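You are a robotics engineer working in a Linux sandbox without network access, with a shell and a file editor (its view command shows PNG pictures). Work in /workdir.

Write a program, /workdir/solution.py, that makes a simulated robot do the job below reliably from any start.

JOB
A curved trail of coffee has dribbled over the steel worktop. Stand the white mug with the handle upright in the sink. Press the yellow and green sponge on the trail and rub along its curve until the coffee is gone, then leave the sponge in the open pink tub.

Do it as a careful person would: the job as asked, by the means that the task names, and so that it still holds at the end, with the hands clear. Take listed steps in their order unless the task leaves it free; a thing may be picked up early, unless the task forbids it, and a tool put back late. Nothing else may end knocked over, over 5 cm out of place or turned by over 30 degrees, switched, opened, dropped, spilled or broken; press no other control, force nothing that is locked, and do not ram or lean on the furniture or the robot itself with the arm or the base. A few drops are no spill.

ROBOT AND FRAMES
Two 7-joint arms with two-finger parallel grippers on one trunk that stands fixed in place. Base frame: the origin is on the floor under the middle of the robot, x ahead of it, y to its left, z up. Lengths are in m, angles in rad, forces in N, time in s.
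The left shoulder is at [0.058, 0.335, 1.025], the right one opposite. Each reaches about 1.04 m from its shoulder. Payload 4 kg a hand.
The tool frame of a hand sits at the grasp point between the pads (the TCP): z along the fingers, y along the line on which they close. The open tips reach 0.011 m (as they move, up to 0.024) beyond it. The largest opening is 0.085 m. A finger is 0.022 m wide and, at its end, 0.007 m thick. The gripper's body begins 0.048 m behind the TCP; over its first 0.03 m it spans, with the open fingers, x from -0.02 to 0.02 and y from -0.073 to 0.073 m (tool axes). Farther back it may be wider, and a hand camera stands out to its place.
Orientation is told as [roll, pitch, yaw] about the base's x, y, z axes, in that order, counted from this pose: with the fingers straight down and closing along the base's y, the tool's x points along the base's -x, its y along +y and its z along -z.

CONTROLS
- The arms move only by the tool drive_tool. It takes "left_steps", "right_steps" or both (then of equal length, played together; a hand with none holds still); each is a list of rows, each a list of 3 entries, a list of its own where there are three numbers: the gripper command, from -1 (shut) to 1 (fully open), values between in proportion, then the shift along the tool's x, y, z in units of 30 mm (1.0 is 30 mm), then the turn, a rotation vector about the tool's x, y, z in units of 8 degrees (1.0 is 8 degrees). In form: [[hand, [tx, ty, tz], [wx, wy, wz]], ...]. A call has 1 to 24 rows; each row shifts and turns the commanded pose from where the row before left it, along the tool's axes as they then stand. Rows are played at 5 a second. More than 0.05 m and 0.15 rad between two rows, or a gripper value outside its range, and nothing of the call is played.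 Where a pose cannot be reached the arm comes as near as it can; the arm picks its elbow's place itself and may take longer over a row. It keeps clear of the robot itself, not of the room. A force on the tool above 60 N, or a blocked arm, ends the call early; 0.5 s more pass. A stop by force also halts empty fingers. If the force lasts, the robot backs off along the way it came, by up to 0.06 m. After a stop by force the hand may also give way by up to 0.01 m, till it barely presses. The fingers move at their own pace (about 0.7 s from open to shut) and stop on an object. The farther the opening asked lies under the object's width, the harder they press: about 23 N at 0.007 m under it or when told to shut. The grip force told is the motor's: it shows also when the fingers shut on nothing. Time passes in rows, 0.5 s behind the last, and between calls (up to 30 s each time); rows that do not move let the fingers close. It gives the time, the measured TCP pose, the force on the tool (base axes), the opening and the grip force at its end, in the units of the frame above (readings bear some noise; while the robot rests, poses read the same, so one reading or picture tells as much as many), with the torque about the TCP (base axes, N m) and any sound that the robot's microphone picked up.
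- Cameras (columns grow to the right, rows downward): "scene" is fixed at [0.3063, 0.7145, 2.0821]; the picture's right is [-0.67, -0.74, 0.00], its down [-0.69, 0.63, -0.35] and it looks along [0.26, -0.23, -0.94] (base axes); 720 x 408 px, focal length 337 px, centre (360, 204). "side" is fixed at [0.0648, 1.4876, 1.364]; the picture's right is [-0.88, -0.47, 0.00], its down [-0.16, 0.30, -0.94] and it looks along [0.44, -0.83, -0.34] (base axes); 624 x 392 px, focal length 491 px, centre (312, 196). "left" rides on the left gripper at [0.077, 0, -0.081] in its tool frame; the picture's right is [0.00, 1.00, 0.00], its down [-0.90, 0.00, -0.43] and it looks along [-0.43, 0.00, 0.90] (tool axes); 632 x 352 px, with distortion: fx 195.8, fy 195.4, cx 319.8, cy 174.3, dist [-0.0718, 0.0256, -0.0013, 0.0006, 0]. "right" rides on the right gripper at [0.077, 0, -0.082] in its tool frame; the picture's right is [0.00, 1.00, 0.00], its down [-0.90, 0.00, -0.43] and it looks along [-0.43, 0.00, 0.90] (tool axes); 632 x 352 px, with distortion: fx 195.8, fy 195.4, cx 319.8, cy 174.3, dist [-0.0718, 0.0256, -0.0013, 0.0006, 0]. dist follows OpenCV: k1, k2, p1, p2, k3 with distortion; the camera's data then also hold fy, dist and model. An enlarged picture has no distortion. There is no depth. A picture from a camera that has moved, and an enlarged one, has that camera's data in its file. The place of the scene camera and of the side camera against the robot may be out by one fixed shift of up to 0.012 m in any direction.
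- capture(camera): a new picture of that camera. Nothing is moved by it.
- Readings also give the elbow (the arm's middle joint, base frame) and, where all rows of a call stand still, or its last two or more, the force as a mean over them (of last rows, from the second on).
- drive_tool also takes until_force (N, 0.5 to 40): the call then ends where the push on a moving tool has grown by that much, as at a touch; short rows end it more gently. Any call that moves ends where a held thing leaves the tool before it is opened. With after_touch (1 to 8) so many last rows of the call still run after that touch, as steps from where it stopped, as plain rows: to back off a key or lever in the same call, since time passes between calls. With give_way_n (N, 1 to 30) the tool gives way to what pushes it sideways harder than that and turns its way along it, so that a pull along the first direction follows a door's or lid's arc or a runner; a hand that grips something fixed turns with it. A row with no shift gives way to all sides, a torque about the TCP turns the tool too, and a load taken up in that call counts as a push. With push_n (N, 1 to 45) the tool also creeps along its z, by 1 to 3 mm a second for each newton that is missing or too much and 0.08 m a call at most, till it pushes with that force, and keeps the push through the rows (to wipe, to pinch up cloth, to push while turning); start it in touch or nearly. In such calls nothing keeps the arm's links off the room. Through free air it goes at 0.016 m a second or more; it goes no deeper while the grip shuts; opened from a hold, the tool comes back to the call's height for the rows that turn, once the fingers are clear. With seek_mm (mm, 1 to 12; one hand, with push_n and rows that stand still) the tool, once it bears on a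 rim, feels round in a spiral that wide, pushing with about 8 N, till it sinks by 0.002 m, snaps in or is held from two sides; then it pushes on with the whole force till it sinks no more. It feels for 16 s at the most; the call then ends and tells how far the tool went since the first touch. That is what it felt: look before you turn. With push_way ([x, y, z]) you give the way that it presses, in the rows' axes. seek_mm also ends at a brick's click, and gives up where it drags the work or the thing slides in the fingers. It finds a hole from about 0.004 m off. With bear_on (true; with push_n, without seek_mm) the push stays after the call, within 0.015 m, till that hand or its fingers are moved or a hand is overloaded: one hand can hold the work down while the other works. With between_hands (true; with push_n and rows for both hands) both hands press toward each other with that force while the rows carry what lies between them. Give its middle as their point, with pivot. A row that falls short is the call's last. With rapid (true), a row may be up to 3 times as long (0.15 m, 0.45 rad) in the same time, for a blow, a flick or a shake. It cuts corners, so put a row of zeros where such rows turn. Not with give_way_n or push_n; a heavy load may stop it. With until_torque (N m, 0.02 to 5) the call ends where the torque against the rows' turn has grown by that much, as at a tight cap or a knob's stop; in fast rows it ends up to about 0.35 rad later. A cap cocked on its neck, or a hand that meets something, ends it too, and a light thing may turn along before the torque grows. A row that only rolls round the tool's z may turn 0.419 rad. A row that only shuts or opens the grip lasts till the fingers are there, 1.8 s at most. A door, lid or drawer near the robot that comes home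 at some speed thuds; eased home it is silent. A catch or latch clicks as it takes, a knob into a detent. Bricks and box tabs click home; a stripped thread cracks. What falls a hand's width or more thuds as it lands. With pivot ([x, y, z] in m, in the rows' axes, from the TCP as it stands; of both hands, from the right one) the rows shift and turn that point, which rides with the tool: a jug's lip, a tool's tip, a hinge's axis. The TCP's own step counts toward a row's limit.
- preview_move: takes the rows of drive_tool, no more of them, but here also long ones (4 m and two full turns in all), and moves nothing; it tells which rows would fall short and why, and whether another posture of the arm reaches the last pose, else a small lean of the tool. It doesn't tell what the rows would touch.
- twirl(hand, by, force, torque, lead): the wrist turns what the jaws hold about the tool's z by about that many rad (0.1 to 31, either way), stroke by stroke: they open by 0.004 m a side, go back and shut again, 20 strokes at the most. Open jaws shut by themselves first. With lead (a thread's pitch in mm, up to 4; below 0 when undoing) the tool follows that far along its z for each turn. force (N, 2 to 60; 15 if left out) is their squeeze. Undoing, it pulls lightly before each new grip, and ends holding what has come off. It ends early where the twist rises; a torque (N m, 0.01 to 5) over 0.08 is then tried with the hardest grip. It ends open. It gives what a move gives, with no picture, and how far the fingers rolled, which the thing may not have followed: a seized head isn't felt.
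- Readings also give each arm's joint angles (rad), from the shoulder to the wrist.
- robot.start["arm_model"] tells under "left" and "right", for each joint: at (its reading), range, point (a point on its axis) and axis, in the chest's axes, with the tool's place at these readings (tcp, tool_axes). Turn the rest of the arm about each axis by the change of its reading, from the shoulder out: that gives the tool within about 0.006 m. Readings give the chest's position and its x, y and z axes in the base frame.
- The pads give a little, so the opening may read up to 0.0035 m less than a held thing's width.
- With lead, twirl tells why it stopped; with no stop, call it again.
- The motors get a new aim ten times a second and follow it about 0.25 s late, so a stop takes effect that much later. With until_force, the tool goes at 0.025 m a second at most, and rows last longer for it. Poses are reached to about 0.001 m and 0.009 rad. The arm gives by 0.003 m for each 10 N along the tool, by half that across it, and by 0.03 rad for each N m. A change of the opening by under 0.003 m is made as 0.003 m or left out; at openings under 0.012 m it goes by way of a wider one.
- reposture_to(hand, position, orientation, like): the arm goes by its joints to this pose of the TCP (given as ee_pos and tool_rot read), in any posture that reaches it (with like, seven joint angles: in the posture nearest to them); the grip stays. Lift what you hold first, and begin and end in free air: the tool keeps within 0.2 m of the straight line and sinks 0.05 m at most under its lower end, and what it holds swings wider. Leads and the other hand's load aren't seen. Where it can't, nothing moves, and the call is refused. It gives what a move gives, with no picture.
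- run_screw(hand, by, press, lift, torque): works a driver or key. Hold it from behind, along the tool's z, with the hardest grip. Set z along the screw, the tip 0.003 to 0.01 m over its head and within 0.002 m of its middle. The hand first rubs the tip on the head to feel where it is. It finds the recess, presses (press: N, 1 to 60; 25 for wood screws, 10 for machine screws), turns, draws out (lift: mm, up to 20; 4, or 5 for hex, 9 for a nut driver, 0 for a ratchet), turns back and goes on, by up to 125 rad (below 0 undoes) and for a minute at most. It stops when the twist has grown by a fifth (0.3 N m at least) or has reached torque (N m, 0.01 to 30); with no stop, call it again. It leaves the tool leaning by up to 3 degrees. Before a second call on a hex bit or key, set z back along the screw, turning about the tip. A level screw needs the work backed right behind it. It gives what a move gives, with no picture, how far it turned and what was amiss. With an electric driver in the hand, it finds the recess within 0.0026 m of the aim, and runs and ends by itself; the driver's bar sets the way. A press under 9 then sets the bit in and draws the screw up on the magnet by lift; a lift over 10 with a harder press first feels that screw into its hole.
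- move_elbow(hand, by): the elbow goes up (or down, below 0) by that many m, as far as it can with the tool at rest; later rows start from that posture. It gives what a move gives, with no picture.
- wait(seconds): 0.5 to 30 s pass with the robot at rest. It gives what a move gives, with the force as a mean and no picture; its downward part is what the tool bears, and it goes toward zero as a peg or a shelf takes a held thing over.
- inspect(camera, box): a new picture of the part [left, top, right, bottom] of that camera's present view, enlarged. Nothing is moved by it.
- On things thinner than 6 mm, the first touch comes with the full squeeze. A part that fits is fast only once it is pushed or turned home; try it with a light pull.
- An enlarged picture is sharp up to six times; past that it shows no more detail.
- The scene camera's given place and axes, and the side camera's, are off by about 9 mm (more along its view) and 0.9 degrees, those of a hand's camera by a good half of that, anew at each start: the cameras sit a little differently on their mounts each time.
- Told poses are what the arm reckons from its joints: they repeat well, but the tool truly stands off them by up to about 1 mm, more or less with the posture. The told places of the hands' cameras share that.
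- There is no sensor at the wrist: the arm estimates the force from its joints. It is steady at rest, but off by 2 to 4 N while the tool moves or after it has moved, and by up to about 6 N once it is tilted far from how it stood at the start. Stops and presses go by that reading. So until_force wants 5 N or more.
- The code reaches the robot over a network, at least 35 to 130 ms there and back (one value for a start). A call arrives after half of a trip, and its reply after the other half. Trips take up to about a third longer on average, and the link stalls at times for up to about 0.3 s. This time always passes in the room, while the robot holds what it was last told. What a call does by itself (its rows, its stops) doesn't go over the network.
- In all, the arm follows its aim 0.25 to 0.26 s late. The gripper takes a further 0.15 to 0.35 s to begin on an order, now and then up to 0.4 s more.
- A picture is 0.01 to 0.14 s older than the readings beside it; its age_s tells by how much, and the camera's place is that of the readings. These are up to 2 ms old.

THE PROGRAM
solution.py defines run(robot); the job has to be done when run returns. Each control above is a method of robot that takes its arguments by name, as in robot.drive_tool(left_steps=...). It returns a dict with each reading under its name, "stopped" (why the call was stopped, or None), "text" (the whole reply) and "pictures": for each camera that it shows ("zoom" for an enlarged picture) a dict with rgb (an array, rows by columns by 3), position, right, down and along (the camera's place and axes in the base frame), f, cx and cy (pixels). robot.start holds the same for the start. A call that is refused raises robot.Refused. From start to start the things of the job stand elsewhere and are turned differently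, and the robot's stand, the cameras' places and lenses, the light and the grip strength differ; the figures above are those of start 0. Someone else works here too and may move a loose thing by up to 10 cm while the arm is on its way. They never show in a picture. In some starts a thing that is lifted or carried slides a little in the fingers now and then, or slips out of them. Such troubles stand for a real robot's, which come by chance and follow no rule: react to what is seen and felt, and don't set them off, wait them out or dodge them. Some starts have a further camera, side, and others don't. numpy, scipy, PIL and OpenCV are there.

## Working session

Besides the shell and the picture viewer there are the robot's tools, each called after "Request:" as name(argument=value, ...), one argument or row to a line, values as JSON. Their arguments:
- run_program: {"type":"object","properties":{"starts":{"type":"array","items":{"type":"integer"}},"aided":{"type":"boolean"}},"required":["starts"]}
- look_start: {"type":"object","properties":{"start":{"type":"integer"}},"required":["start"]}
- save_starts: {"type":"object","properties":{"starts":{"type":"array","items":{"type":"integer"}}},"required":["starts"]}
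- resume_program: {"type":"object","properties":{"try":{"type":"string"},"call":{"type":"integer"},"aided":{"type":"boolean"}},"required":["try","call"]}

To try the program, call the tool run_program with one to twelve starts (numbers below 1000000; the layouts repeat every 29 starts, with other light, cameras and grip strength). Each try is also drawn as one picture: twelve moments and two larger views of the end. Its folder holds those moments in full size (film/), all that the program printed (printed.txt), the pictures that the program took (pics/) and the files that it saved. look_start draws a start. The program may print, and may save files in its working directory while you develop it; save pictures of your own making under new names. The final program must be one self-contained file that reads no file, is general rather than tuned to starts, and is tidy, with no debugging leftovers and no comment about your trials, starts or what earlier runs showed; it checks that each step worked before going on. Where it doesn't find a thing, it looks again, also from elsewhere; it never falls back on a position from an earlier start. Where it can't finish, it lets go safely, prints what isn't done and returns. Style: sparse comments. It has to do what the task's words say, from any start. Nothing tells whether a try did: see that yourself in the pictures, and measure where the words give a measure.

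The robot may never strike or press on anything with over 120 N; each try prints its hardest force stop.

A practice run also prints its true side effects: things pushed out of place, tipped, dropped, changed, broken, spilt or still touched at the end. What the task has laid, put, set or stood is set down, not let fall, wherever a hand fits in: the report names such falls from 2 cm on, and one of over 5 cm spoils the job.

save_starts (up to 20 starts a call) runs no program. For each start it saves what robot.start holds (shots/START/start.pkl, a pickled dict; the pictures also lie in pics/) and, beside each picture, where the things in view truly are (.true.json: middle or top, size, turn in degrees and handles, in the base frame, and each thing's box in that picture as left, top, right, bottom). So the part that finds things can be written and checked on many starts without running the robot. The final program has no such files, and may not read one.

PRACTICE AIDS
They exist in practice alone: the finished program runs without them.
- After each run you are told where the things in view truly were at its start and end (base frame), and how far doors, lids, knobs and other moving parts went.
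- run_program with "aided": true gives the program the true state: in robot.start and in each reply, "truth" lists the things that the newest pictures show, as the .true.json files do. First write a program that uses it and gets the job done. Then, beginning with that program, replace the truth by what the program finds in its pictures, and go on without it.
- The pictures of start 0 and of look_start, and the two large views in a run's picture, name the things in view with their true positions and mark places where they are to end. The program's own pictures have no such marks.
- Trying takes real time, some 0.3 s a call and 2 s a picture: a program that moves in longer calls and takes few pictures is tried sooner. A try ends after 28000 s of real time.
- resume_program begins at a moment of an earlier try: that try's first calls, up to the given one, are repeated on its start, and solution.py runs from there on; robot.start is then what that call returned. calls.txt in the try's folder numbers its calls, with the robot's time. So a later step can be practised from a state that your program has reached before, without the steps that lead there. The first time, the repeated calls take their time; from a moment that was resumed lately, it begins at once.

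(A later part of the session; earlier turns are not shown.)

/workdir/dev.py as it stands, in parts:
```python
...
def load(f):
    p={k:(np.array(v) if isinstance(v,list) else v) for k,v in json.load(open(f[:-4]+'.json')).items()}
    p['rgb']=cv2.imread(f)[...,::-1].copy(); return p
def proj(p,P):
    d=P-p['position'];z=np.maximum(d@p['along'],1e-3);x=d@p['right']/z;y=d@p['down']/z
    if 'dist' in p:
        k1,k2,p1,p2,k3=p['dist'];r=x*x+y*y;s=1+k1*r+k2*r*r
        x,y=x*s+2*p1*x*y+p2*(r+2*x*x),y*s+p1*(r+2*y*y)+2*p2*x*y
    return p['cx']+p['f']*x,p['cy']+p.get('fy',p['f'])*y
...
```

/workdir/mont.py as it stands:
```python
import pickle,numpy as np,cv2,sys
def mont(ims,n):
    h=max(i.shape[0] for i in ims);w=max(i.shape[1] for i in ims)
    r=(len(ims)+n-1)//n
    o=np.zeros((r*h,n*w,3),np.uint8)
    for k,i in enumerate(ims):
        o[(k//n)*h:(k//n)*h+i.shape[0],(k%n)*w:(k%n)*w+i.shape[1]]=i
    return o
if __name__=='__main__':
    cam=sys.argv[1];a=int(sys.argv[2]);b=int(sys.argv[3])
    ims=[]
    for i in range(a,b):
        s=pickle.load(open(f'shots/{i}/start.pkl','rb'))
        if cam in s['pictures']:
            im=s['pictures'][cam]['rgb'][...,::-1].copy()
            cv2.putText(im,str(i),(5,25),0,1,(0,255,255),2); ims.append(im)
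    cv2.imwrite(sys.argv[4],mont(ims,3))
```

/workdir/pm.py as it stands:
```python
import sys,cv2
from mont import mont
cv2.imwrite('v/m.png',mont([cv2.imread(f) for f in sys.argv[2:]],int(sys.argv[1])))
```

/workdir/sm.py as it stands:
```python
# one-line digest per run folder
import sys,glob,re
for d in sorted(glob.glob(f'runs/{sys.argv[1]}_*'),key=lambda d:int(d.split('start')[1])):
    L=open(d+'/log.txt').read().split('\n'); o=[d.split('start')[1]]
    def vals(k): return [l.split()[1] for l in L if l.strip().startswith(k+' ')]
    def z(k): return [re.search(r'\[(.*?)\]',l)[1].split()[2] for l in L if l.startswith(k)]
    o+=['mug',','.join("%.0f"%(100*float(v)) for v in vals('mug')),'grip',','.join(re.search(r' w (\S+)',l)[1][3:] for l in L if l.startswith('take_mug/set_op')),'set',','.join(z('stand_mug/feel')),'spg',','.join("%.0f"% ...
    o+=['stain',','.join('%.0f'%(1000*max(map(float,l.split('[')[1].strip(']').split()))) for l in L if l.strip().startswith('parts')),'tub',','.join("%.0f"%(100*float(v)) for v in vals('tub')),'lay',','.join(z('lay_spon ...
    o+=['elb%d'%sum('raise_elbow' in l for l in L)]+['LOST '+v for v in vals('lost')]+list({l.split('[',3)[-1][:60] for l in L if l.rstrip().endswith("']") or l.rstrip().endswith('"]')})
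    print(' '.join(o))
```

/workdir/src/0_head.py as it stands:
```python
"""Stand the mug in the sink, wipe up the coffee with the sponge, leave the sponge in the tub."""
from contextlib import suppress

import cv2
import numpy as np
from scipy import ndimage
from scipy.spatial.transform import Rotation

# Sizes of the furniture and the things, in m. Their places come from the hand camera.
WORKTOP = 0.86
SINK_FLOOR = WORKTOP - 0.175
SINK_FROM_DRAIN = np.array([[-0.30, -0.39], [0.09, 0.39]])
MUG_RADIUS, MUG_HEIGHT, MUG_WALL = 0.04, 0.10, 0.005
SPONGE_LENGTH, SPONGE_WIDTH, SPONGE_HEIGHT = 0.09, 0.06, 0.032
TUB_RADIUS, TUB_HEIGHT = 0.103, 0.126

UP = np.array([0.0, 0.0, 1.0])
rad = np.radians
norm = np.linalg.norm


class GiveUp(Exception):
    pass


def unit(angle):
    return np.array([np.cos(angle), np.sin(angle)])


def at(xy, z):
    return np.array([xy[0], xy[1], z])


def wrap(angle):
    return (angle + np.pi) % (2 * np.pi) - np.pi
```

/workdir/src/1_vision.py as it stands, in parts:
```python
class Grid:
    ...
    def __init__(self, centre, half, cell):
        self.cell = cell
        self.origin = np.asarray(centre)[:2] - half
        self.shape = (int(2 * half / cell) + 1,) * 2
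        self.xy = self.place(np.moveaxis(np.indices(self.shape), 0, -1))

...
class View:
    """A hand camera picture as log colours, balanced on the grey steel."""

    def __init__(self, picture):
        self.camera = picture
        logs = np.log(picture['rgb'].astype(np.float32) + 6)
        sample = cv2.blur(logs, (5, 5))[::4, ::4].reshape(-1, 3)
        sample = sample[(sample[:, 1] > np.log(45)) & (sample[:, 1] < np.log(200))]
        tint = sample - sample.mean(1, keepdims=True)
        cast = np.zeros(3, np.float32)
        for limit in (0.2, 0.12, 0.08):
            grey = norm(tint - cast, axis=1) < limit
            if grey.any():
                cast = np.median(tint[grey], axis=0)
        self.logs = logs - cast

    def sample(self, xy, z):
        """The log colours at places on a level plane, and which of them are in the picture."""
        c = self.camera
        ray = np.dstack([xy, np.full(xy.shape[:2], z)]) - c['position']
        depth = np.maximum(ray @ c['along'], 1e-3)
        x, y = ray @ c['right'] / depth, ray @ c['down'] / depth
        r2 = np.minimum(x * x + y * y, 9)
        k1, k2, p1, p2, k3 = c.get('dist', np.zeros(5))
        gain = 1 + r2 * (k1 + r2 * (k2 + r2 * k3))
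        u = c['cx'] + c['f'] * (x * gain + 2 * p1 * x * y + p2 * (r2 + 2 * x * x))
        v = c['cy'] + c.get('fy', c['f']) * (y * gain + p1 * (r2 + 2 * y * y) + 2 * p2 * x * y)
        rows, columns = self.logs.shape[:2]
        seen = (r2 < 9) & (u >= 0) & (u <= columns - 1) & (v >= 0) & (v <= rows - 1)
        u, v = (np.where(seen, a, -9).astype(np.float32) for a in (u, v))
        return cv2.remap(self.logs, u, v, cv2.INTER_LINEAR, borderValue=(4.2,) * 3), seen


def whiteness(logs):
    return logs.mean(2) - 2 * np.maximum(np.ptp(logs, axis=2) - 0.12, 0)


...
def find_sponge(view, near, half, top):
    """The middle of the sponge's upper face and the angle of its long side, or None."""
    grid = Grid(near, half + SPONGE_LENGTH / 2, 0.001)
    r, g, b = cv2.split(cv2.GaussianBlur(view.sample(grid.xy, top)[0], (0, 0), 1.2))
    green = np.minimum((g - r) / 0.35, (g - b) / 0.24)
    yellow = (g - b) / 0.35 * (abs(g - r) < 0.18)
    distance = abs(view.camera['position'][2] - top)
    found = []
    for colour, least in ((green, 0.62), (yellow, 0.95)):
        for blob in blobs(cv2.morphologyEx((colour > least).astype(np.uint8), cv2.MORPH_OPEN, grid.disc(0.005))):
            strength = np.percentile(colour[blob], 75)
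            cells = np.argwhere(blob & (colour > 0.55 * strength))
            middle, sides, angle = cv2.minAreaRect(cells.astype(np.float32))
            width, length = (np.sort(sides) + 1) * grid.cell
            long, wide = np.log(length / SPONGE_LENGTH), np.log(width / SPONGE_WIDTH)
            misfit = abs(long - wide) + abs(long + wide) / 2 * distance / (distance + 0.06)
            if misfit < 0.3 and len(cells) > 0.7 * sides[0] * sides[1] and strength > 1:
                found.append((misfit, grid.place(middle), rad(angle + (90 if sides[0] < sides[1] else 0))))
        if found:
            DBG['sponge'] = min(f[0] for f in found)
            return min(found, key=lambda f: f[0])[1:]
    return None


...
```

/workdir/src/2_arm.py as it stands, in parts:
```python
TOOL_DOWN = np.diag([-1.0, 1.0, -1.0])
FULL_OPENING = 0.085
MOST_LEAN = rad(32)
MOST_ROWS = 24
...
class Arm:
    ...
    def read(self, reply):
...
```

Request:
run_program(
  starts=[30,31,33,34,35,37,38,40,46,50,51,55],
)

```text
start 30: the program ran to its end; ended at 137 s after 73 calls; force stops 0; side effects: none; picture: runs/009_start30/film.png
truly, at the start (base frame, m): mug middle [0.628, 0.311, 0.91], turned -172.0 degrees; sink top [0.715, 0.9, 0.685], turned -90.0 degrees; sponge middle [0.73, 0.43, 0.876]; washing tub middle [0.78, 0.105, 0.923], turned -90.0 degrees; food waste bag middle [0.556, 0.088, 0.891], its own corners [[0.481, 0.183, 0.864], [0.486, -0.005, 0.864], [0.63, 0.01, 0.864], [0.631, 0.167, 0.864]], 63% lying open; draining tray middle [0.55, 0.097, 0.897], turned -90.0 degrees; chopping board middle [0.825, -0.041, 1.09], turned 180.0 degrees
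truly, at the end (base frame, m): mug middle [0.655, 0.853, 0.735], turned -132.0 degrees; sink top [0.715, 0.9, 0.685], turned -90.0 degrees; sponge middle [0.781, 0.105, 0.88]; washing tub middle [0.78, 0.105, 0.923], turned -90.0 degrees; draining tray middle [0.55, 0.097, 0.897], turned -90.0 degrees; food waste bag middle [0.556, 0.088, 0.891], its own corners [[0.481, 0.183, 0.864], [0.486, -0.005, 0.864], [0.63, 0.01, 0.864], [0.631, 0.167, 0.864]], 63% lying open; sieve middle [0.827, 0.425, 1.182], turned -90.0 degrees
truly, parts that move: tap spout turns from -35 (shut) to 25 (open) degrees: 0 at the start, 0 to 0 on the way, 0 at the end; left sink door turns from 0 (shut) to 95 (open) degrees: 0 at the start, 0 to 0 on the way, 0 at the end; right sink door turns from 0 (shut) to 95 (open) degrees: 0 at the start, 0 to 0 on the way, 0 at the end; dish soap pump slides from 0 (shut) to 13 (open) mm: -0 at the start, -0 to -0 on the way, -0 at the end; corner cupboard door turns from 0 (shut) to 95 (open) degrees: 0 at the start, 0 to 0 on the way, 0 at the end

start 31: the program ran to its end; ended at 155 s after 80 calls; force stops 0; side effects: none; picture: runs/009_start31/film.png
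truly, at the start (base frame, m): mug middle [0.65, 0.263, 0.91], turned 60.0 degrees; sink top [0.715, 0.85, 0.685], turned -90.0 degrees; sponge middle [0.662, 0.399, 0.876]; washing tub middle [0.78, 0.055, 0.923], turned -90.0 degrees; food waste bag middle [0.556, 0.038, 0.891], its own corners [[0.481, 0.133, 0.864], [0.486, -0.055, 0.864], [0.63, -0.04, 0.864], [0.631, 0.117, 0.864]], 63% lying open; draining tray middle [0.55, 0.047, 0.897], turned -90.0 degrees; chopping board middle [0.825, -0.091, 1.09], turned 180.0 degrees
truly, at the end (base frame, m): mug middle [0.655, 0.854, 0.735], turned 81.0 degrees; sink top [0.715, 0.85, 0.685], turned -90.0 degrees; sponge middle [0.78, 0.055, 0.88]; washing tub middle [0.78, 0.055, 0.923], turned -90.0 degrees; food waste bag middle [0.556, 0.038, 0.891], its own corners [[0.481, 0.133, 0.864], [0.486, -0.055, 0.864], [0.63, -0.04, 0.864], [0.631, 0.117, 0.864]], 63% lying open; draining tray middle [0.55, 0.047, 0.897], turned -90.0 degrees; sieve middle [0.827, 0.375, 1.182], turned -90.0 degrees
truly, parts that move: tap spout turns from -35 (shut) to 25 (open) degrees: 0 at the start, 0 to 0 on the way, 0 at the end; left sink door turns from 0 (shut) to 95 (open) degrees: 0 at the start, 0 to 0 on the way, 0 at the end; right sink door turns from 0 (shut) to 95 (open) degrees: 0 at the start, 0 to 0 on the way, 0 at the end; corner cupboard door turns from 0 (shut) to 95 (open) degrees: 0 at the start, 0 to 0 on the way, 0 at the end

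start 33: the program ran to its end; ended at 141 s after 75 calls; force stops 0; side effects: none; picture: runs/009_start33/film.png
truly, at the start (base frame, m): mug middle [0.65, 0.313, 0.91], turned 60.0 degrees; sink top [0.715, 0.9, 0.685], turned -90.0 degrees; sponge middle [0.651, 0.447, 0.876]; washing tub middle [0.78, 0.105, 0.923], turned -90.0 degrees; food waste bag middle [0.556, 0.088, 0.891], its own corners [[0.481, 0.183, 0.864], [0.486, -0.005, 0.864], [0.63, 0.01, 0.864], [0.631, 0.167, 0.864]], 63% lying open; draining tray middle [0.55, 0.097, 0.897], turned -90.0 degrees
truly, at the end (base frame, m): mug middle [0.661, 0.903, 0.735], turned 74.0 degrees; sink top [0.715, 0.9, 0.685], turned -90.0 degrees; sponge middle [0.786, 0.1, 0.88]; washing tub middle [0.78, 0.105, 0.923], turned -90.0 degrees; draining tray middle [0.55, 0.097, 0.897], turned -90.0 degrees; food waste bag middle [0.556, 0.088, 0.891], its own corners [[0.481, 0.183, 0.864], [0.486, -0.005, 0.864], [0.63, 0.01, 0.864], [0.631, 0.167, 0.864]], 63% lying open; sieve middle [0.827, 0.425, 1.182], turned -90.0 degrees
truly, parts that move: tap spout turns from -35 (shut) to 25 (open) degrees: 0 at the start, 0 to 0 on the way, 0 at the end; left sink door turns from 0 (shut) to 95 (open) degrees: 0 at the start, 0 to 0 on the way, 0 at the end; right sink door turns from 0 (shut) to 95 (open) degrees: 0 at the start, 0 to 0 on the way, 0 at the end; corner cupboard door turns from 0 (shut) to 95 (open) degrees: 0 at the start, 0 to 0 on the way, 0 at the end

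start 34: the program ran to its end; ended at 153 s after 81 calls; force stops 0; side effects: none; picture: runs/009_start34/film.png
truly, at the start (base frame, m): mug middle [0.694, 0.267, 0.91], turned -7.0 degrees; sink top [0.765, 0.85, 0.685], turned -90.0 degrees; sponge middle [0.78, 0.38, 0.876]; washing tub middle [0.83, 0.055, 0.923], turned -90.0 degrees; food waste bag middle [0.606, 0.038, 0.891], its own corners [[0.531, 0.133, 0.864], [0.536, -0.055, 0.864], [0.68, -0.04, 0.864], [0.681, 0.117, 0.864]], 63% lying open; draining tray middle [0.6, 0.047, 0.897], turned -90.0 degrees; chopping board middle [0.875, -0.091, 1.09], turned 180.0 degrees
truly, at the end (base frame, m): mug middle [0.716, 0.842, 0.735], turned 16.0 degrees; sink top [0.765, 0.85, 0.685], turned -90.0 degrees; sponge middle [0.842, 0.051, 0.88]; washing tub middle [0.83, 0.055, 0.923], turned -90.0 degrees; food waste bag middle [0.606, 0.038, 0.891], its own corners [[0.531, 0.133, 0.864], [0.536, -0.055, 0.864], [0.68, -0.04, 0.864], [0.681, 0.117, 0.864]], 63% lying open; draining tray middle [0.6, 0.047, 0.897], turned -90.0 degrees; sieve middle [0.877, 0.375, 1.182], turned -90.0 degrees
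truly, parts that move: tap spout turns from -35 (shut) to 25 (open) degrees: 0 at the start, 0 to 0 on the way, 0 at the end; left sink door turns from 0 (shut) to 95 (open) degrees: 0 at the start, 0 to 0 on the way, 0 at the end; right sink door turns from 0 (shut) to 95 (open) degrees: 0 at the start, 0 to 0 on the way, 0 at the end; dish soap pump slides from 0 (shut) to 13 (open) mm: -0 at the start, -0 to -0 on the way, -0 at the end; corner cupboard door turns from 0 (shut) to 95 (open) degrees: 0 at the start, 0 to 0 on the way, 0 at the end

start 35: the program ran to its end; ended at 136 s after 73 calls; force stops 0; side effects: none; picture: runs/009_start35/film.png
truly, at the start (base frame, m): mug middle [0.635, 0.251, 0.91], turned -178.0 degrees; sink top [0.765, 0.85, 0.685], turned -90.0 degrees; sponge middle [0.78, 0.38, 0.876]; washing tub middle [0.83, 0.055, 0.923], turned -90.0 degrees; food waste bag middle [0.606, 0.038, 0.891], its own corners [[0.531, 0.133, 0.864], [0.536, -0.055, 0.864], [0.68, -0.04, 0.864], [0.681, 0.117, 0.864]], 63% lying open; draining tray middle [0.6, 0.047, 0.897], turned -90.0 degrees; chopping board middle [0.875, -0.091, 1.09], turned 180.0 degrees
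truly, at the end (base frame, m): mug middle [0.692, 0.829, 0.735], turned -146.0 degrees; sink top [0.765, 0.85, 0.685], turned -90.0 degrees; sponge middle [0.843, 0.047, 0.88]; washing tub middle [0.83, 0.055, 0.923], turned -90.0 degrees; food waste bag middle [0.606, 0.038, 0.891], its own corners [[0.531, 0.133, 0.864], [0.536, -0.055, 0.864], [0.68, -0.04, 0.864], [0.681, 0.117, 0.864]], 63% lying open; draining tray middle [0.6, 0.047, 0.897], turned -90.0 degrees; sieve middle [0.877, 0.375, 1.182], turned -90.0 degrees
truly, parts that move: tap spout turns from -35 (shut) to 25 (open) degrees: 0 at the start, 0 to 0 on the way, 0 at the end; left sink door turns from 0 (shut) to 95 (open) degrees: 0 at the start, 0 to 0 on the way, 0 at the end; right sink door turns from 0 (shut) to 95 (open) degrees: 0 at the start, 0 to 0 on the way, 0 at the end; corner cupboard door turns from 0 (shut) to 95 (open) degrees: 0 at the start, 0 to 0 on the way, 0 at the end

start 37: the program ran to its end; ended at 146 s after 78 calls; force stops 0; side effects: none; picture: runs/009_start37/film.png
truly, at the start (base frame, m): mug middle [0.545, 0.313, 0.91], turned 4.0 degrees; sink top [0.715, 0.9, 0.685], turned -90.0 degrees; sponge middle [0.679, 0.422, 0.876]; washing tub middle [0.78, 0.105, 0.923], turned -90.0 degrees; food waste bag middle [0.556, 0.088, 0.891], its own corners [[0.481, 0.183, 0.864], [0.486, -0.005, 0.864], [0.63, 0.01, 0.864], [0.631, 0.167, 0.864]], 63% lying open; draining tray middle [0.55, 0.097, 0.897], turned -90.0 degrees; chopping board middle [0.825, -0.041, 1.09], turned 180.0 degrees
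truly, at the end (base frame, m): mug middle [0.656, 0.899, 0.735], turned 45.0 degrees; sink top [0.715, 0.9, 0.685], turned -90.0 degrees; sponge middle [0.777, 0.111, 0.88]; washing tub middle [0.78, 0.105, 0.923], turned -90.0 degrees; draining tray middle [0.55, 0.097, 0.897], turned -90.0 degrees; food waste bag middle [0.556, 0.088, 0.891], its own corners [[0.481, 0.183, 0.864], [0.486, -0.005, 0.864], [0.63, 0.01, 0.864], [0.631, 0.167, 0.864]], 63% lying open; sieve middle [0.827, 0.425, 1.182], turned -90.0 degrees
truly, parts that move: tap spout turns from -35 (shut) to 25 (open) degrees: 0 at the start, 0 to 0 on the way, 0 at the end; left sink door turns from 0 (shut) to 95 (open) degrees: 0 at the start, 0 to 0 on the way, 0 at the end; right sink door turns from 0 (shut) to 95 (open) degrees: 0 at the start, 0 to 0 on the way, 0 at the end; corner cupboard door turns from 0 (shut) to 95 (open) degrees: 0 at the start, 0 to 0 on the way, 0 at the end

start 38: the program ran to its end; ended at 157 s after 90 calls; force stops 0; side effects: none; picture: runs/009_start38/film.png
truly, at the start (base frame, m): mug middle [0.639, 0.266, 0.91], turned -178.0 degrees; sink top [0.715, 0.85, 0.685], turned -90.0 degrees; sponge middle [0.658, 0.39, 0.876]; washing tub middle [0.78, 0.055, 0.923], turned -90.0 degrees; food waste bag middle [0.556, 0.038, 0.891], its own corners [[0.481, 0.133, 0.864], [0.486, -0.055, 0.864], [0.63, -0.04, 0.864], [0.631, 0.117, 0.864]], 63% lying open; draining tray middle [0.55, 0.047, 0.897], turned -90.0 degrees; chopping board middle [0.825, -0.091, 1.09], turned 180.0 degrees
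truly, at the end (base frame, m): mug middle [0.634, 0.838, 0.735], turned -148.0 degrees; sink top [0.715, 0.85, 0.685], turned -90.0 degrees; sponge middle [0.789, 0.063, 0.88]; washing tub middle [0.78, 0.055, 0.923], turned -90.0 degrees; food waste bag middle [0.556, 0.038, 0.891], its own corners [[0.481, 0.133, 0.864], [0.486, -0.055, 0.864], [0.63, -0.04, 0.864], [0.631, 0.117, 0.864]], 63% lying open; draining tray middle [0.55, 0.047, 0.897], turned -90.0 degrees; sieve middle [0.827, 0.375, 1.182], turned -90.0 degrees
truly, parts that move: tap spout turns from -35 (shut) to 25 (open) degrees: 0 at the start, 0 to 0 on the way, 0 at the end; left sink door turns from 0 (shut) to 95 (open) degrees: 0 at the start, 0 to 0 on the way, 0 at the end; right sink door turns from 0 (shut) to 95 (open) degrees: 0 at the start, 0 to 0 on the way, 0 at the end; corner cupboard door turns from 0 (shut) to 95 (open) degrees: 0 at the start, 0 to 0 on the way, 0 at the end
LOST sponge

start 40: the program ran to its end; ended at 139 s after 73 calls; force stops 0; side effects: none; picture: runs/009_start40/film.png
truly, at the start (base frame, m): mug middle [0.716, 0.267, 0.91], turned 3.0 degrees; sink top [0.765, 0.85, 0.685], turned -90.0 degrees; sponge middle [0.699, 0.394, 0.876]; washing tub middle [0.83, 0.055, 0.923], turned -90.0 degrees; fridge freezer door middle [0.558, -0.568, 1.265], turned to 0.0 degrees (shut 0.0, open 112.0)
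truly, at the end (base frame, m): mug middle [0.723, 0.843, 0.735], turned 41.0 degrees; sink top [0.765, 0.85, 0.685], turned -90.0 degrees; sponge middle [0.845, 0.042, 0.88]; washing tub middle [0.83, 0.055, 0.923], turned -90.0 degrees; fridge freezer door middle [0.558, -0.568, 1.265], turned to 0.0 degrees (shut 0.0, open 112.0); draining tray middle [0.6, 0.047, 0.897], turned -90.0 degrees; food waste bag middle [0.606, 0.038, 0.891], its own corners [[0.531, 0.133, 0.864], [0.536, -0.055, 0.864], [0.68, -0.04, 0.864], [0.681, 0.117, 0.864]], 63% lying open; sieve middle [0.877, 0.375, 1.182], turned -90.0 degrees
truly, parts that move: fridge freezer door turns from 0 (shut) to 112 (open) degrees: 0 at the start, 0 to 0 on the way, 0 at the end; tap spout turns from -35 (shut) to 25 (open) degrees: 0 at the start, 0 to 0 on the way, 0 at the end; left sink door turns from 0 (shut) to 95 (open) degrees: 0 at the start, 0 to 0 on the way, 0 at the end; right sink door turns from 0 (shut) to 95 (open) degrees: 0 at the start, 0 to 0 on the way, 0 at the end; corner cupboard door turns from 0 (shut) to 95 (open) degrees: 0 at the start, 0 to 0 on the way, 0 at the end

start 46: the program ran to its end; ended at 145 s after 78 calls; force stops 0; side effects: none; picture: runs/009_start46/film.png
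truly, at the start (base frame, m): mug middle [0.572, 0.266, 0.91], turned -2.0 degrees; sink top [0.765, 0.85, 0.685], turned -90.0 degrees; sponge middle [0.78, 0.38, 0.876]; washing tub middle [0.83, 0.055, 0.923], turned -90.0 degrees; food waste bag middle [0.606, 0.038, 0.891], its own corners [[0.531, 0.133, 0.864], [0.536, -0.055, 0.864], [0.68, -0.04, 0.864], [0.681, 0.117, 0.864]], 63% lying open; draining tray middle [0.6, 0.047, 0.897], turned -90.0 degrees
truly, at the end (base frame, m): mug middle [0.717, 0.84, 0.735], turned 30.0 degrees; sink top [0.765, 0.85, 0.685], turned -90.0 degrees; sponge middle [0.844, 0.051, 0.88]; washing tub middle [0.83, 0.055, 0.923], turned -90.0 degrees; food waste bag middle [0.606, 0.038, 0.891], its own corners [[0.531, 0.133, 0.864], [0.536, -0.055, 0.864], [0.68, -0.04, 0.864], [0.681, 0.117, 0.864]], 63% lying open; draining tray middle [0.6, 0.047, 0.897], turned -90.0 degrees; sieve middle [0.877, 0.375, 1.182], turned -90.0 degrees
truly, parts that move: tap spout turns from -35 (shut) to 25 (open) degrees: 0 at the start, 0 to 0 on the way, 0 at the end; left sink door turns from 0 (shut) to 95 (open) degrees: 0 at the start, 0 to 0 on the way, 0 at the end; right sink door turns from 0 (shut) to 95 (open) degrees: 0 at the start, 0 to 0 on the way, 0 at the end; dish soap pump slides from 0 (shut) to 13 (open) mm: -0 at the start, -0 to -0 on the way, -0 at the end; corner cupboard door turns from 0 (shut) to 95 (open) degrees: 0 at the start, 0 to 0 on the way, 0 at the end

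start 50: the program ran to its end; ended at 159 s after 83 calls; force stops 0; side effects: none; picture: runs/009_start50/film.png
truly, at the start (base frame, m): mug middle [0.693, 0.275, 0.91], turned 92.0 degrees; sink top [0.765, 0.85, 0.685], turned -90.0 degrees; sponge middle [0.78, 0.38, 0.876]; washing tub middle [0.83, 0.055, 0.923], turned -90.0 degrees; food waste bag middle [0.606, 0.038, 0.891], its own corners [[0.531, 0.133, 0.864], [0.536, -0.055, 0.864], [0.68, -0.04, 0.864], [0.681, 0.117, 0.864]], 63% lying open; draining tray middle [0.6, 0.047, 0.897], turned -90.0 degrees; chopping board middle [0.875, -0.091, 1.09], turned 180.0 degrees
truly, at the end (base frame, m): mug middle [0.703, 0.849, 0.735], turned 64.0 degrees; sink top [0.765, 0.85, 0.685], turned -90.0 degrees; sponge middle [0.838, 0.055, 0.88]; washing tub middle [0.83, 0.055, 0.923], turned -90.0 degrees; food waste bag middle [0.606, 0.038, 0.891], its own corners [[0.531, 0.133, 0.864], [0.536, -0.055, 0.864], [0.68, -0.04, 0.864], [0.681, 0.117, 0.864]], 63% lying open; draining tray middle [0.6, 0.047, 0.897], turned -90.0 degrees; sieve middle [0.877, 0.375, 1.182], turned -90.0 degrees
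truly, parts that move: tap spout turns from -35 (shut) to 25 (open) degrees: 0 at the start, 0 to 0 on the way, 0 at the end; left sink door turns from 0 (shut) to 95 (open) degrees: 0 at the start, 0 to 0 on the way, 0 at the end; right sink door turns from 0 (shut) to 95 (open) degrees: 0 at the start, 0 to 0 on the way, 0 at the end; dish soap pump slides from 0 (shut) to 13 (open) mm: -0 at the start, -0 to -0 on the way, -0 at the end; corner cupboard door turns from 0 (shut) to 95 (open) degrees: 0 at the start, 0 to 0 on the way, 0 at the end

start 51: the program ran to its end; ended at 135 s after 75 calls; force stops 0; side effects: none; picture: runs/009_start51/film.png
truly, at the start (base frame, m): mug middle [0.7, 0.263, 0.91], turned 60.0 degrees; sink top [0.765, 0.85, 0.685], turned -90.0 degrees; sponge middle [0.78, 0.38, 0.876]; washing tub middle [0.83, 0.055, 0.923], turned -90.0 degrees; food waste bag middle [0.606, 0.038, 0.891], its own corners [[0.531, 0.133, 0.864], [0.536, -0.055, 0.864], [0.68, -0.04, 0.864], [0.681, 0.117, 0.864]], 63% lying open; draining tray middle [0.6, 0.047, 0.897], turned -90.0 degrees; chopping board middle [0.875, -0.091, 1.09], turned 180.0 degrees
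truly, at the end (base frame, m): mug middle [0.705, 0.851, 0.735], turned 66.0 degrees; sink top [0.765, 0.85, 0.685], turned -90.0 degrees; sponge middle [0.846, 0.048, 0.88]; washing tub middle [0.83, 0.055, 0.923], turned -90.0 degrees; food waste bag middle [0.606, 0.038, 0.891], its own corners [[0.531, 0.133, 0.864], [0.536, -0.055, 0.864], [0.68, -0.04, 0.864], [0.681, 0.117, 0.864]], 63% lying open; draining tray middle [0.6, 0.047, 0.897], turned -90.0 degrees; sieve middle [0.877, 0.375, 1.182], turned -90.0 degrees
truly, parts that move: tap spout turns from -35 (shut) to 25 (open) degrees: 0 at the start, 0 to 0 on the way, 0 at the end; left sink door turns from 0 (shut) to 95 (open) degrees: 0 at the start, 0 to 0 on the way, 0 at the end; right sink door turns from 0 (shut) to 95 (open) degrees: 0 at the start, 0 to 0 on the way, 0 at the end; dish soap pump slides from 0 (shut) to 13 (open) mm: -0 at the start, -0 to -0 on the way, -0 at the end; corner cupboard door turns from 0 (shut) to 95 (open) degrees: 0 at the start, 0 to 0 on the way, 0 at the end

start 55: the program ran to its end; ended at 154 s after 83 calls; force stops 0; side effects: none; picture: runs/009_start55/film.png
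truly, at the start (base frame, m): mug middle [0.65, 0.263, 0.91], turned 60.0 degrees; sink top [0.715, 0.85, 0.685], turned -90.0 degrees; sponge middle [0.73, 0.38, 0.876]; washing tub middle [0.78, 0.055, 0.923], turned -90.0 degrees; food waste bag middle [0.556, 0.038, 0.891], its own corners [[0.481, 0.133, 0.864], [0.486, -0.055, 0.864], [0.63, -0.04, 0.864], [0.631, 0.117, 0.864]], 63% lying open; draining tray middle [0.55, 0.047, 0.897], turned -90.0 degrees; chopping board middle [0.825, -0.091, 1.09], turned 180.0 degrees
truly, at the end (base frame, m): mug middle [0.66, 0.851, 0.735], turned 82.0 degrees; sink top [0.715, 0.85, 0.685], turned -90.0 degrees; sponge middle [0.78, 0.05, 0.88]; washing tub middle [0.78, 0.055, 0.923], turned -90.0 degrees; food waste bag middle [0.556, 0.038, 0.891], its own corners [[0.481, 0.133, 0.864], [0.486, -0.055, 0.864], [0.63, -0.04, 0.864], [0.631, 0.117, 0.864]], 63% lying open; draining tray middle [0.55, 0.047, 0.897], turned -90.0 degrees; sieve middle [0.827, 0.375, 1.182], turned -90.0 degrees
truly, parts that move: tap spout turns from -35 (shut) to 25 (open) degrees: 0 at the start, 0 to 0 on the way, 0 at the end; left sink door turns from 0 (shut) to 95 (open) degrees: 0 at the start, 0 to 0 on the way, 0 at the end; right sink door turns from 0 (shut) to 95 (open) degrees: 0 at the start, 0 to 0 on the way, 0 at the end; dish soap pump slides from 0 (shut) to 13 (open) mm: -0 at the start, -0 to -0 on the way, -0 at the end; corner cupboard door turns from 0 (shut) to 95 (open) degrees: 0 at the start, 0 to 0 on the way, 0 at the end
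```

```bash
cd /workdir && sed -i 's/v\[1:4\] for v in vals/"%.0f"%(100*float(v)) for v in vals/g' sm.py && python sm.py 009
```

```text
30 mug 90,89,66,99 grip  set 0.786 spg 10,5,6,3,6 stain 48,15,11 tub 63,77,76 lay 0.898 elb0
31 mug 78,90,93,72,84,73,99 grip  set 0.775 spg 7,2,2,4,1 stain 45,14,8 tub 57,75,76 lay 0.9 elb0
33 mug 80,80,81,72,99 grip  set 0.773 spg 5,6,5,4,5 stain 42,7,5 tub 62,75,72 lay 0.9 elb0
34 mug 81,90,68,100 grip  set 0.774 spg 10,4,3,2,2 stain 54,24,10,7 tub 61,80,78 lay 0.901 elb0
35 mug 79,85,65,99 grip  set 0.773 spg 10,7,6,4,4 stain 45,9,4 tub 62,77,76 lay 0.898 elb0
37 mug 95,94,65,88,74,100 grip  set 0.773 spg 4,3,4,5,2 stain 25,11,10 tub 64,76,74 lay 0.899 elb0
38 mug 80,94,68,100 grip  set 0.774 spg 7,7,6,8,6,8,7,6,5 stain 44,9,5 tub 58,77,77,76 lay 0.9 elb0 LOST sponge
40 mug 74,88,62,100 grip  set 0.776 spg 9,8,8,8,6 stain 50,16,16 tub 64,78,76 lay 0.898 elb0
46 mug 95,90,99,93,80,100 grip  set 0.773 spg 6,2,4,5,2 stain 37,11,7 tub 58,78,76 lay 0.897 elb0
50 mug 73,92,92,80,100 grip  set 0.773 spg 12,5,3,1,4 stain 50,18,3,6 tub 62,79,78 lay 0.893 elb0
51 mug 69,88,87,71,100 grip  set 0.773 spg 8,4,3,3,3 stain 47,16,9 tub 60,79,76 lay 0.892 elb0
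55 mug 80,86,93,76,100 grip  set 0.775 spg 7,5,5,8,3 stain 63,35,16,11 tub 57,76,77 lay 0.898 elb0
```

```bash
cd /workdir; grep -B14 -A22 'lost sponge' runs/009_start38/log.txt | cut -c1-170; echo; sed -n 24,40p runs/009_start30/log.txt | cut -c1-150
```

```text
   pic 9 
       sponge 0.068
take_sponge/move 54.3 [0.65  0.383 0.932] -45 [-0. -0.] w 0.0849 0.1 e0.01 Fz 0.4  
   pic 10 
       sponge 0.058
pinch_sponge/move 55.3 [0.649 0.383 0.93 ] -45 [-0. -0.] w 0.0849 0.0 e0.01 Fz 0.4  
pinch_sponge/feel 57.5 [0.649 0.383 0.893] -45 [0. 0.] w 0.0852 1.4 e0.01 Fz 2.5  
   pic 11 
       sponge 0.075
       pinch [ 0.003 -0.001]
pinch_sponge/set_opening 59.9 [0.65  0.383 0.896] -45 [1. 0.] w 0.0417 7.9 e0.01 Fz 7.3  
       trail 0.006
rise/move 61.0 [0.649 0.383 0.946] -45 [0. 0.] w 0.0408 3.4 e0.01 Fz -0.3  
look_at_trail/move 62.1 [0.642 0.374 0.966] -44 [-0. -0.] w 0.0399 0.1 e0.01 Fz 1.4 stopped in row 1 (left hand): the held thing left the tool 
       lost sponge
   pic 12 
release/set_opening 64.3 [0.642 0.374 0.966] -44 [-0. -0.] w 0.0852 0.0 e0.01 Fz 0.5  
rise/move 65.5 [0.642 0.374 1.02 ] -44 [ 0. -0.] w 0.0852 0.1 e0.01 Fz 0.1  
look_from/move 67.2 [0.578 0.42  1.14 ] -8 [5. 1.] w 0.0852 0.0 e0.01 Fz -0.6  
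   pic 13 
       sponge 0.065
take_sponge/move 69.4 [0.656 0.362 0.981] -53 [-0. -0.] w 0.0852 0.1 e0.01 Fz 1.1  
   pic 14 
       sponge 0.076
take_sponge/move 70.7 [0.65  0.368 0.93 ] -52 [-0. -0.] w 0.0852 0.0 e0.01 Fz 0.2  
   pic 15 
       sponge 0.069
pinch_sponge/move 71.7 [0.651 0.369 0.931] -53 [0. 0.] w 0.0852 0.2 e0.01 Fz -0.8  
pinch_sponge/feel 74.0 [0.651 0.368 0.89 ] -53 [-0.  0.] w 0.0852 0.0 e0.01 Fz 1.5  
   pic 16 
       sponge 0.059
       pinch [-0.001  0.   ]
pinch_sponge/set_opening 76.4 [0.652 0.369 0.894] -52 [0. 0.] w 0.0411 8.2 e0.01 Fz 3.4  
       trail 0.006
rise/move 77.5 [0.651 0.367 0.946] -52 [0. 0.] w 0.0408 6.5 e0.01 Fz -1.4  
look_at_trail/move 79.1 [0.593 0.312 1.101] -37 [0. 0.] w 0.0408 6.2 e0.00 Fz 1.3  
   pic 17 

   pic 6 
       mug 0.655
pinch_mug/feel 26.4 [0.64  0.353 0.945] -170 [16.  3.] w 0.0464 0.0 e0.08 Fz 1.0  
pinch_mug/set_opening 28.6 [0.641 0.351 0.948] -170 [16.  2.] w 0.0072 37.1 e0.08 Fz 3.0  
rise/move 29.6 [0.64  0.352 0.998] -170 [16.  3.] w 0.0072 37.1 e0.08 Fz -2.4  
stand_mug/move 32.2 [0.634 0.654 1.   ] -140 [12. 11.] w 0.0064 36.5 e0.05 Fz -3.3  
stand_mug/move 34.6 [0.632 0.878 0.869] -139 [12. 10.] w 0.0064 36.7 e0.03 Fz -3.4  
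stand_mug/move 35.6 [0.632 0.879 0.819] -139 [12. 10.] w 0.0064 36.6 e0.03 Fz -2.2  
stand_mug/feel 38.1 [0.633 0.879 0.786] -139 [12. 10.] w 0.0064 37.1 e0.03 Fz 0.0 stopped in row 3 (left hand): TOUCH 
release/set_opening 40.1 [0.633 0.879 0.786] -139 [12. 10.] w 0.04 0.1 e0.03 Fz 1.5  
stand_mug/move 41.1 [0.633 0.878 0.847] -139 [12. 10.] w 0.04 0.1 e0.03 Fz -0.6  
stand_mug/move 42.9 [0.633 0.767 0.949] -139 [12. 10.] w 0.04 0.1 e0.04 Fz -0.1  
   pic 7 
       mug 0.99
mug_into_sink/move 44.5 [0.631 0.655 1.03 ] -139 [12. 10.] w 0.04 0.0 e0.05 Fz -0.8  
look_from/move 48.8 [0.577 0.419 1.141] -9 [5. 1.] w 0.0852 0.1 e0.00 Fz -0.1  
   pic 8 
```

```bash
cd /workdir && python pm.py 2 $(ls runs/009_start38/pics/*left.png | sed -n '11,14p')
```

```text
(no output)
```

View /workdir/v/m.png

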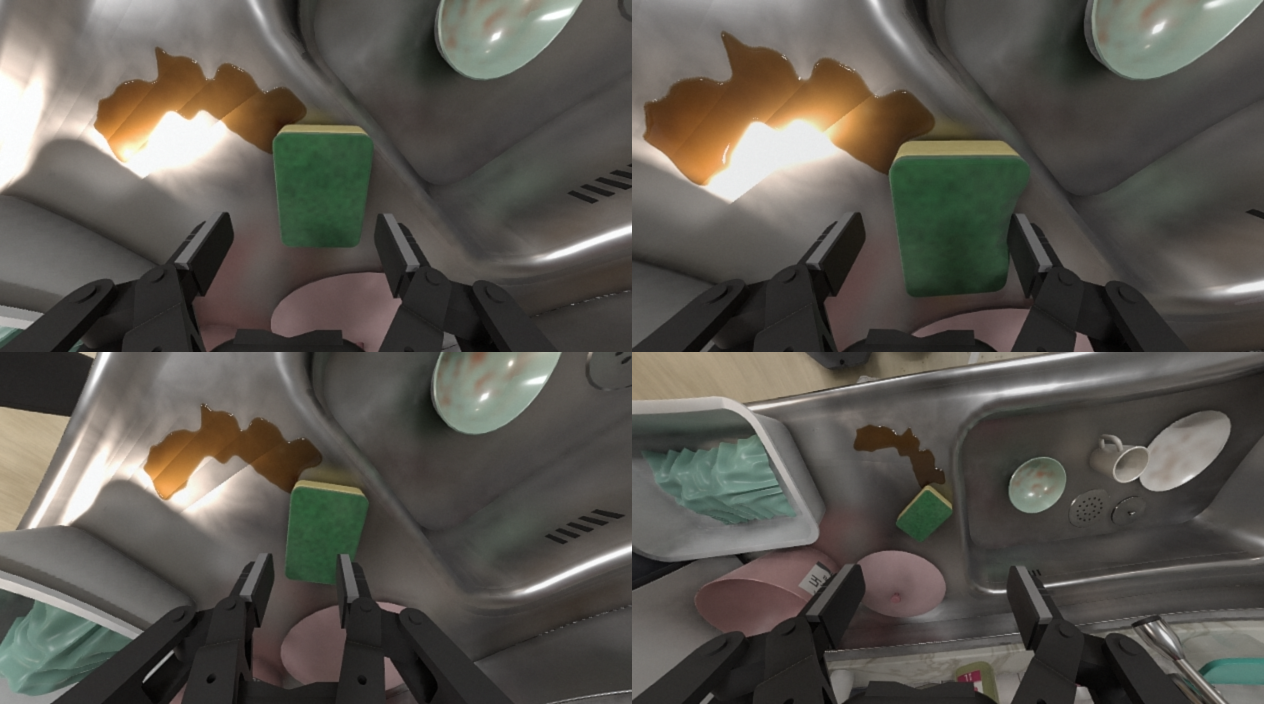

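```bash
cd /workdir && cat > t4.py <<'E'
from dev import *
import sys
DBG={}
exec(open('src/0_head.py').read());exec(open('src/1_vision.py').read())
def tool(p):
    # tool pose from the told camera pose
    C=np.array([p['right'],p['down'],p['along']]); a=np.arctan2(0.43,0.90)
    L=np.array([[0,1,0],[-np.cos(a),0,-np.sin(a)],[-np.sin(a),0,np.cos(a)]])
    R=C.T@L; return p['position']-R@[0.077,0,-0.081],R
if __name__=='__main__':
  ims=[]
  for d in ['009_start38','008_start9','008_start17','009_start30','008_start12','009_start46']:
    p=load(sorted(glob.glob(f'runs/{d}/pics/*left.png'))[1]); pos,R=tool(p)
    im=cv2.resize(cv2.convertScaleAbs(p['rgb'][180:330,170:470,::-1],alpha=1.8),None,fx=2,fy=2,interpolation=cv2.INTER_CUBIC)
    for s in(-1,1):
        for a,b in [((.011,.0425,.011),(-.011,.0425,.011)),((-.011,.0425,.011),(-.011,.0425,-.026)),((.011,.0425,.011),(.011,.0495,.011)),((.011,.0495,.011),(.011,.0495,-.026)),((.011,.0425,.011),(.011,.0425,-.026))]:
            P=pos+(np.array([a,b])*[1,s,1])@R.T; u,v=proj(p,P); q=np.int32(np.round((np.c_[u-170,v-180]+.25)*2))
            cv2.line(im,tuple(q[0]),tuple(q[1]),(0,255,255),1)
    ims.append(im)
  cv2.imwrite('v/m.png',mont(ims,2))
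E
python t4.py; python - <<'E'
import json,glob
p=json.load(open(sorted(glob.glob('/workdir/runs/009_start38/pics/*left.json'))[1])); print(p)
E
```

```text
{'position': [0.4933, 0.4312, 1.2146], 'right': [0.1508, 0.9882, 0.0277], 'down': [0.8511, -0.144, 0.5049], 'along': [0.503, -0.0525, -0.8628], 'f': 195.8, 'cx': 319.8, 'cy': 174.3, 'fy': 195.4, 'dist': [-0.0718, 0.0256, -0.0013, 0.0006, 0], 'model': 'radial', 'age_s': 0.025}
```

View /workdir/v/m.png

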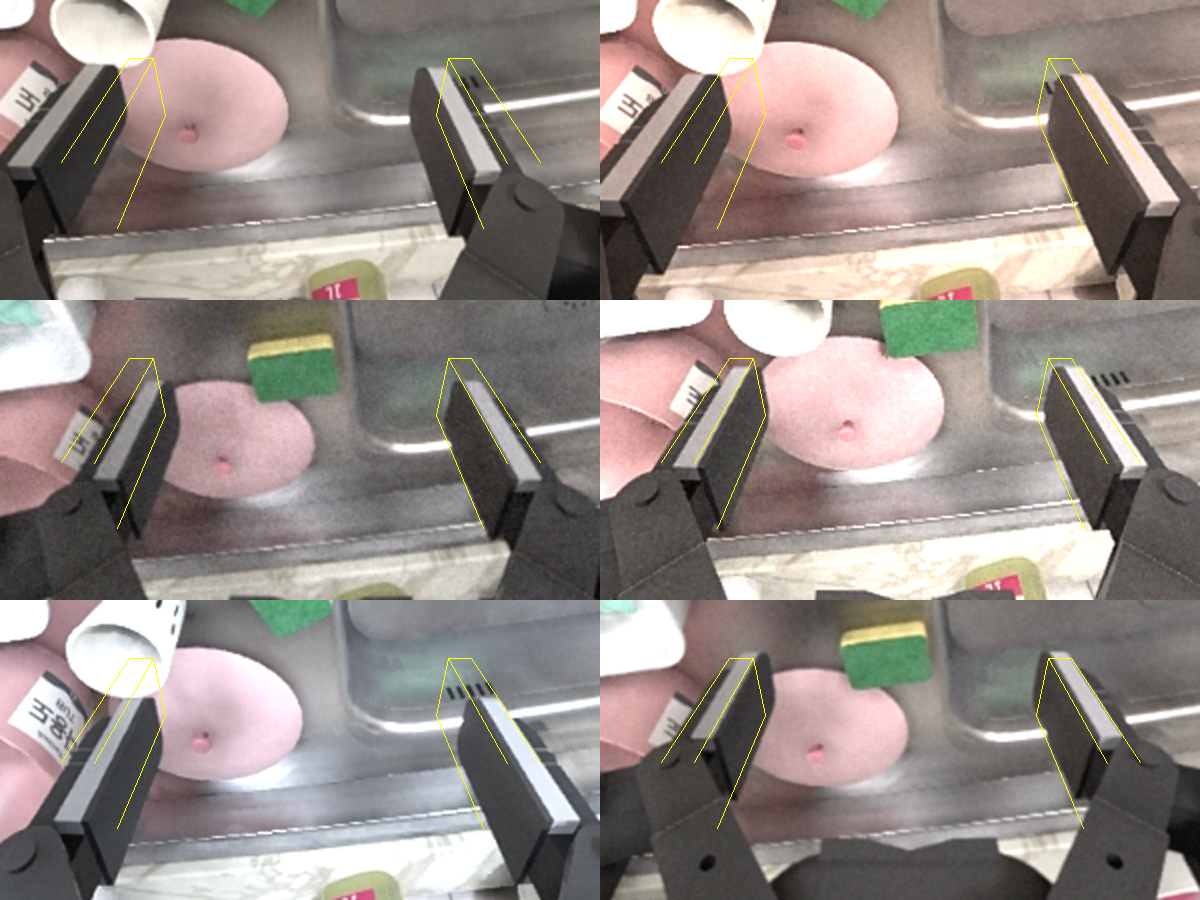

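```bash
cd /workdir && python - <<'E'
p='src/1_vision.py'; s=open(p).read()
s=s.replace('''    def __init__(self, picture):
        self.camera = picture
''','''    def __init__(self, picture):
        self.camera = picture
        self.position = np.array(picture['position'])
''')
s=s.replace('''        """The log colours at places on a level plane, and which of them are in the picture."""
        c = self.camera
        ray = np.dstack([xy, np.full(xy.shape[:2], z)]) - c['position']''','''        """The log colours at these places, and which of them are in the picture."""
        c = self.camera
        ray = np.dstack([xy, np.broadcast_to(z, xy.shape[:2])]) - self.position''')
s=s.replace("view.camera['position'][2]","view.position[2]")
s=s.replace('''def whiteness(logs):''','''def finger_fit(view, pos, axes):
    """For each of MOUNT_SHIFTS, how well the edges of the open fingers' dark pads fit the picture."""
    half, gap, step = FINGER_WIDTH / 2, FULL_OPENING / 2, 0.0015
    along, across = np.linspace(0.006, -0.022, 6), np.linspace(-0.006, 0.006, 5)
    pairs = [[(x, gap, FINGER_TIP + step), (x, gap, FINGER_TIP - step)] for x in across]
    pairs += [[(-half - step, gap, z), (-half + step, gap, z)] for z in along]
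    pairs += [[(half, gap + 2 * step, z), (half - step, gap, z)] for z in along]
    points = np.concatenate([pairs, np.multiply(pairs, [1, -1, 1])]).reshape(-1, 3)
    places = pos + (points - MOUNT_SHIFTS[:, None]) @ axes.T
    light = view.sample(places[..., :2], places[..., 2])[0].mean(2)
    return np.clip(light[:, ::2] - light[:, 1::2], -0.2, 0.5).mean(1)


def whiteness(logs):''')
open(p,'w').write(s)
p='src/0_head.py'; s=open(p).read()
s=s.replace('''
UP = np''','''FULL_OPENING, FINGER_WIDTH, FINGER_TIP = 0.085, 0.022, 0.011

# How far the hand camera may sit from its told place, in the tool's axes.
MOUNT_SHIFTS = np.mgrid[-12:13, -10:11, -16:17].reshape(3, -1).T * 0.0015

UP = np''')
open(p,'w').write(s)
p='src/2_arm.py'; s=open(p).read()
s=s.replace("FULL_OPENING = 0.085\n","")
open(p,'w').write(s)
E
cat > t5.py <<'E'
from t4 import *
import re
rows=[]
for d in sorted(glob.glob('runs/00[89]_*')):
    fs=sorted(glob.glob(d+'/pics/*left.png')); P=[load(f) for f in fs[:3]]
    S=[finger_fit(View(p),*tool(p)) for p in P]
    tot=S[1]+S[2]; e=MOUNT_SHIFTS[np.argmax(tot)]
    print(d[5:],*['%s %.2f'%(np.round(MOUNT_SHIFTS[np.argmax(s)]*1000).astype(int),s.max()) for s in S],'|',np.round(e*1000).astype(int))
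E
time python t5.py
```

```text
008_start1 [0 2 0] 0.42 [0 0 2] 0.38 [0 0 0] 0.42 | [0 0 0]
008_start12 [ 3 -3 10] 0.50 [ 3 -3 10] 0.48 [ 3 -3 10] 0.49 | [ 3 -3 10]
008_start13 [  3  -3 -10] 0.41 [  3  -3 -10] 0.41 [  3  -3 -10] 0.44 | [  3  -3 -10]
008_start15 [-2 -3  5] 0.47 [-2 -3  5] 0.45 [-2 -3  5] 0.49 | [-2 -3  5]
008_start17 [ 6 -3 -2] 0.38 [ 6 -3 -2] 0.38 [ 6 -3 -2] 0.43 | [ 6 -3 -2]
008_start18 [-2  0  5] 0.48 [0 0 5] 0.46 [0 0 5] 0.49 | [0 0 5]
008_start19 [ 3  2 -6] 0.39 [ 3  2 -6] 0.43 [ 3  2 -6] 0.49 | [ 3  2 -6]
008_start20 [0 0 5] 0.44 [0 0 5] 0.40 [0 0 5] 0.44 | [0 0 5]
008_start23 [ 0  2 -8] 0.42 [ 0  2 -9] 0.44 [ 0  2 -8] 0.47 | [ 0  2 -9]
008_start24 [-3  0  9] 0.46 [-2  0  9] 0.42 [-3  0  9] 0.50 | [-3  0  9]
008_start7 [-3  0  3] 0.46 [-3  0  3] 0.46 [-3  0  3] 0.48 | [-3  0  3]
008_start9 [-8  3 14] 0.50 [-8  3 14] 0.47 [-8  3 14] 0.50 | [-8  3 14]
009_start30 [ 0 -2  0] 0.44 [ 0 -2  0] 0.44 [ 0 -2  0] 0.47 | [ 0 -2  0]
009_start31 [ 2  0 -6] 0.47 [ 0  0 -8] 0.43 [ 2  0 -6] 0.47 | [ 2  0 -6]
009_start33 [-5  0  0] 0.41 [-5  0 -2] 0.42 [-5  0 -2] 0.46 | [-5  0 -2]
009_start34 [ 5 -2 -2] 0.39 [ 5 -2 -2] 0.41 [ 5 -2 -2] 0.41 | [ 5 -2 -2]
009_start35 [-2 -3  0] 0.41 [-2 -3  0] 0.45 [-2 -3  2] 0.49 | [-2 -3  0]
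009_start37 [ 5  6 -8] 0.36 [ 3  6 -9] 0.37 [ 3  6 -9] 0.42 | [ 3  6 -9]
009_start38 [-3 10  3] 0.38 [-2 10  3] 0.39 [-3 10  3] 0.44 | [-3 10  3]
009_start40 [-2 -2  6] 0.48 [-2 -2  5] 0.47 [-2 -2  5] 0.50 | [-2 -2  5]
009_start46 [ 2 -2 -9] 0.46 [ 2 -2 -8] 0.44 [ 2 -2 -8] 0.49 | [ 2 -2 -8]
009_start50 [ 2  5 -2] 0.47 [3 5 0] 0.44 [3 5 0] 0.48 | [3 5 0]
009_start51 [ 3  3 -5] 0.48 [ 3  3 -5] 0.46 [ 3  3 -5] 0.47 | [ 3  3 -5]
009_start55 [  3  -3 -10] 0.38 [  3  -3 -12] 0.41 [  3  -3 -12] 0.43 | [  3  -3 -12]
real	0m12.607s
user	0m10.663s
sys	0m1.399s
```

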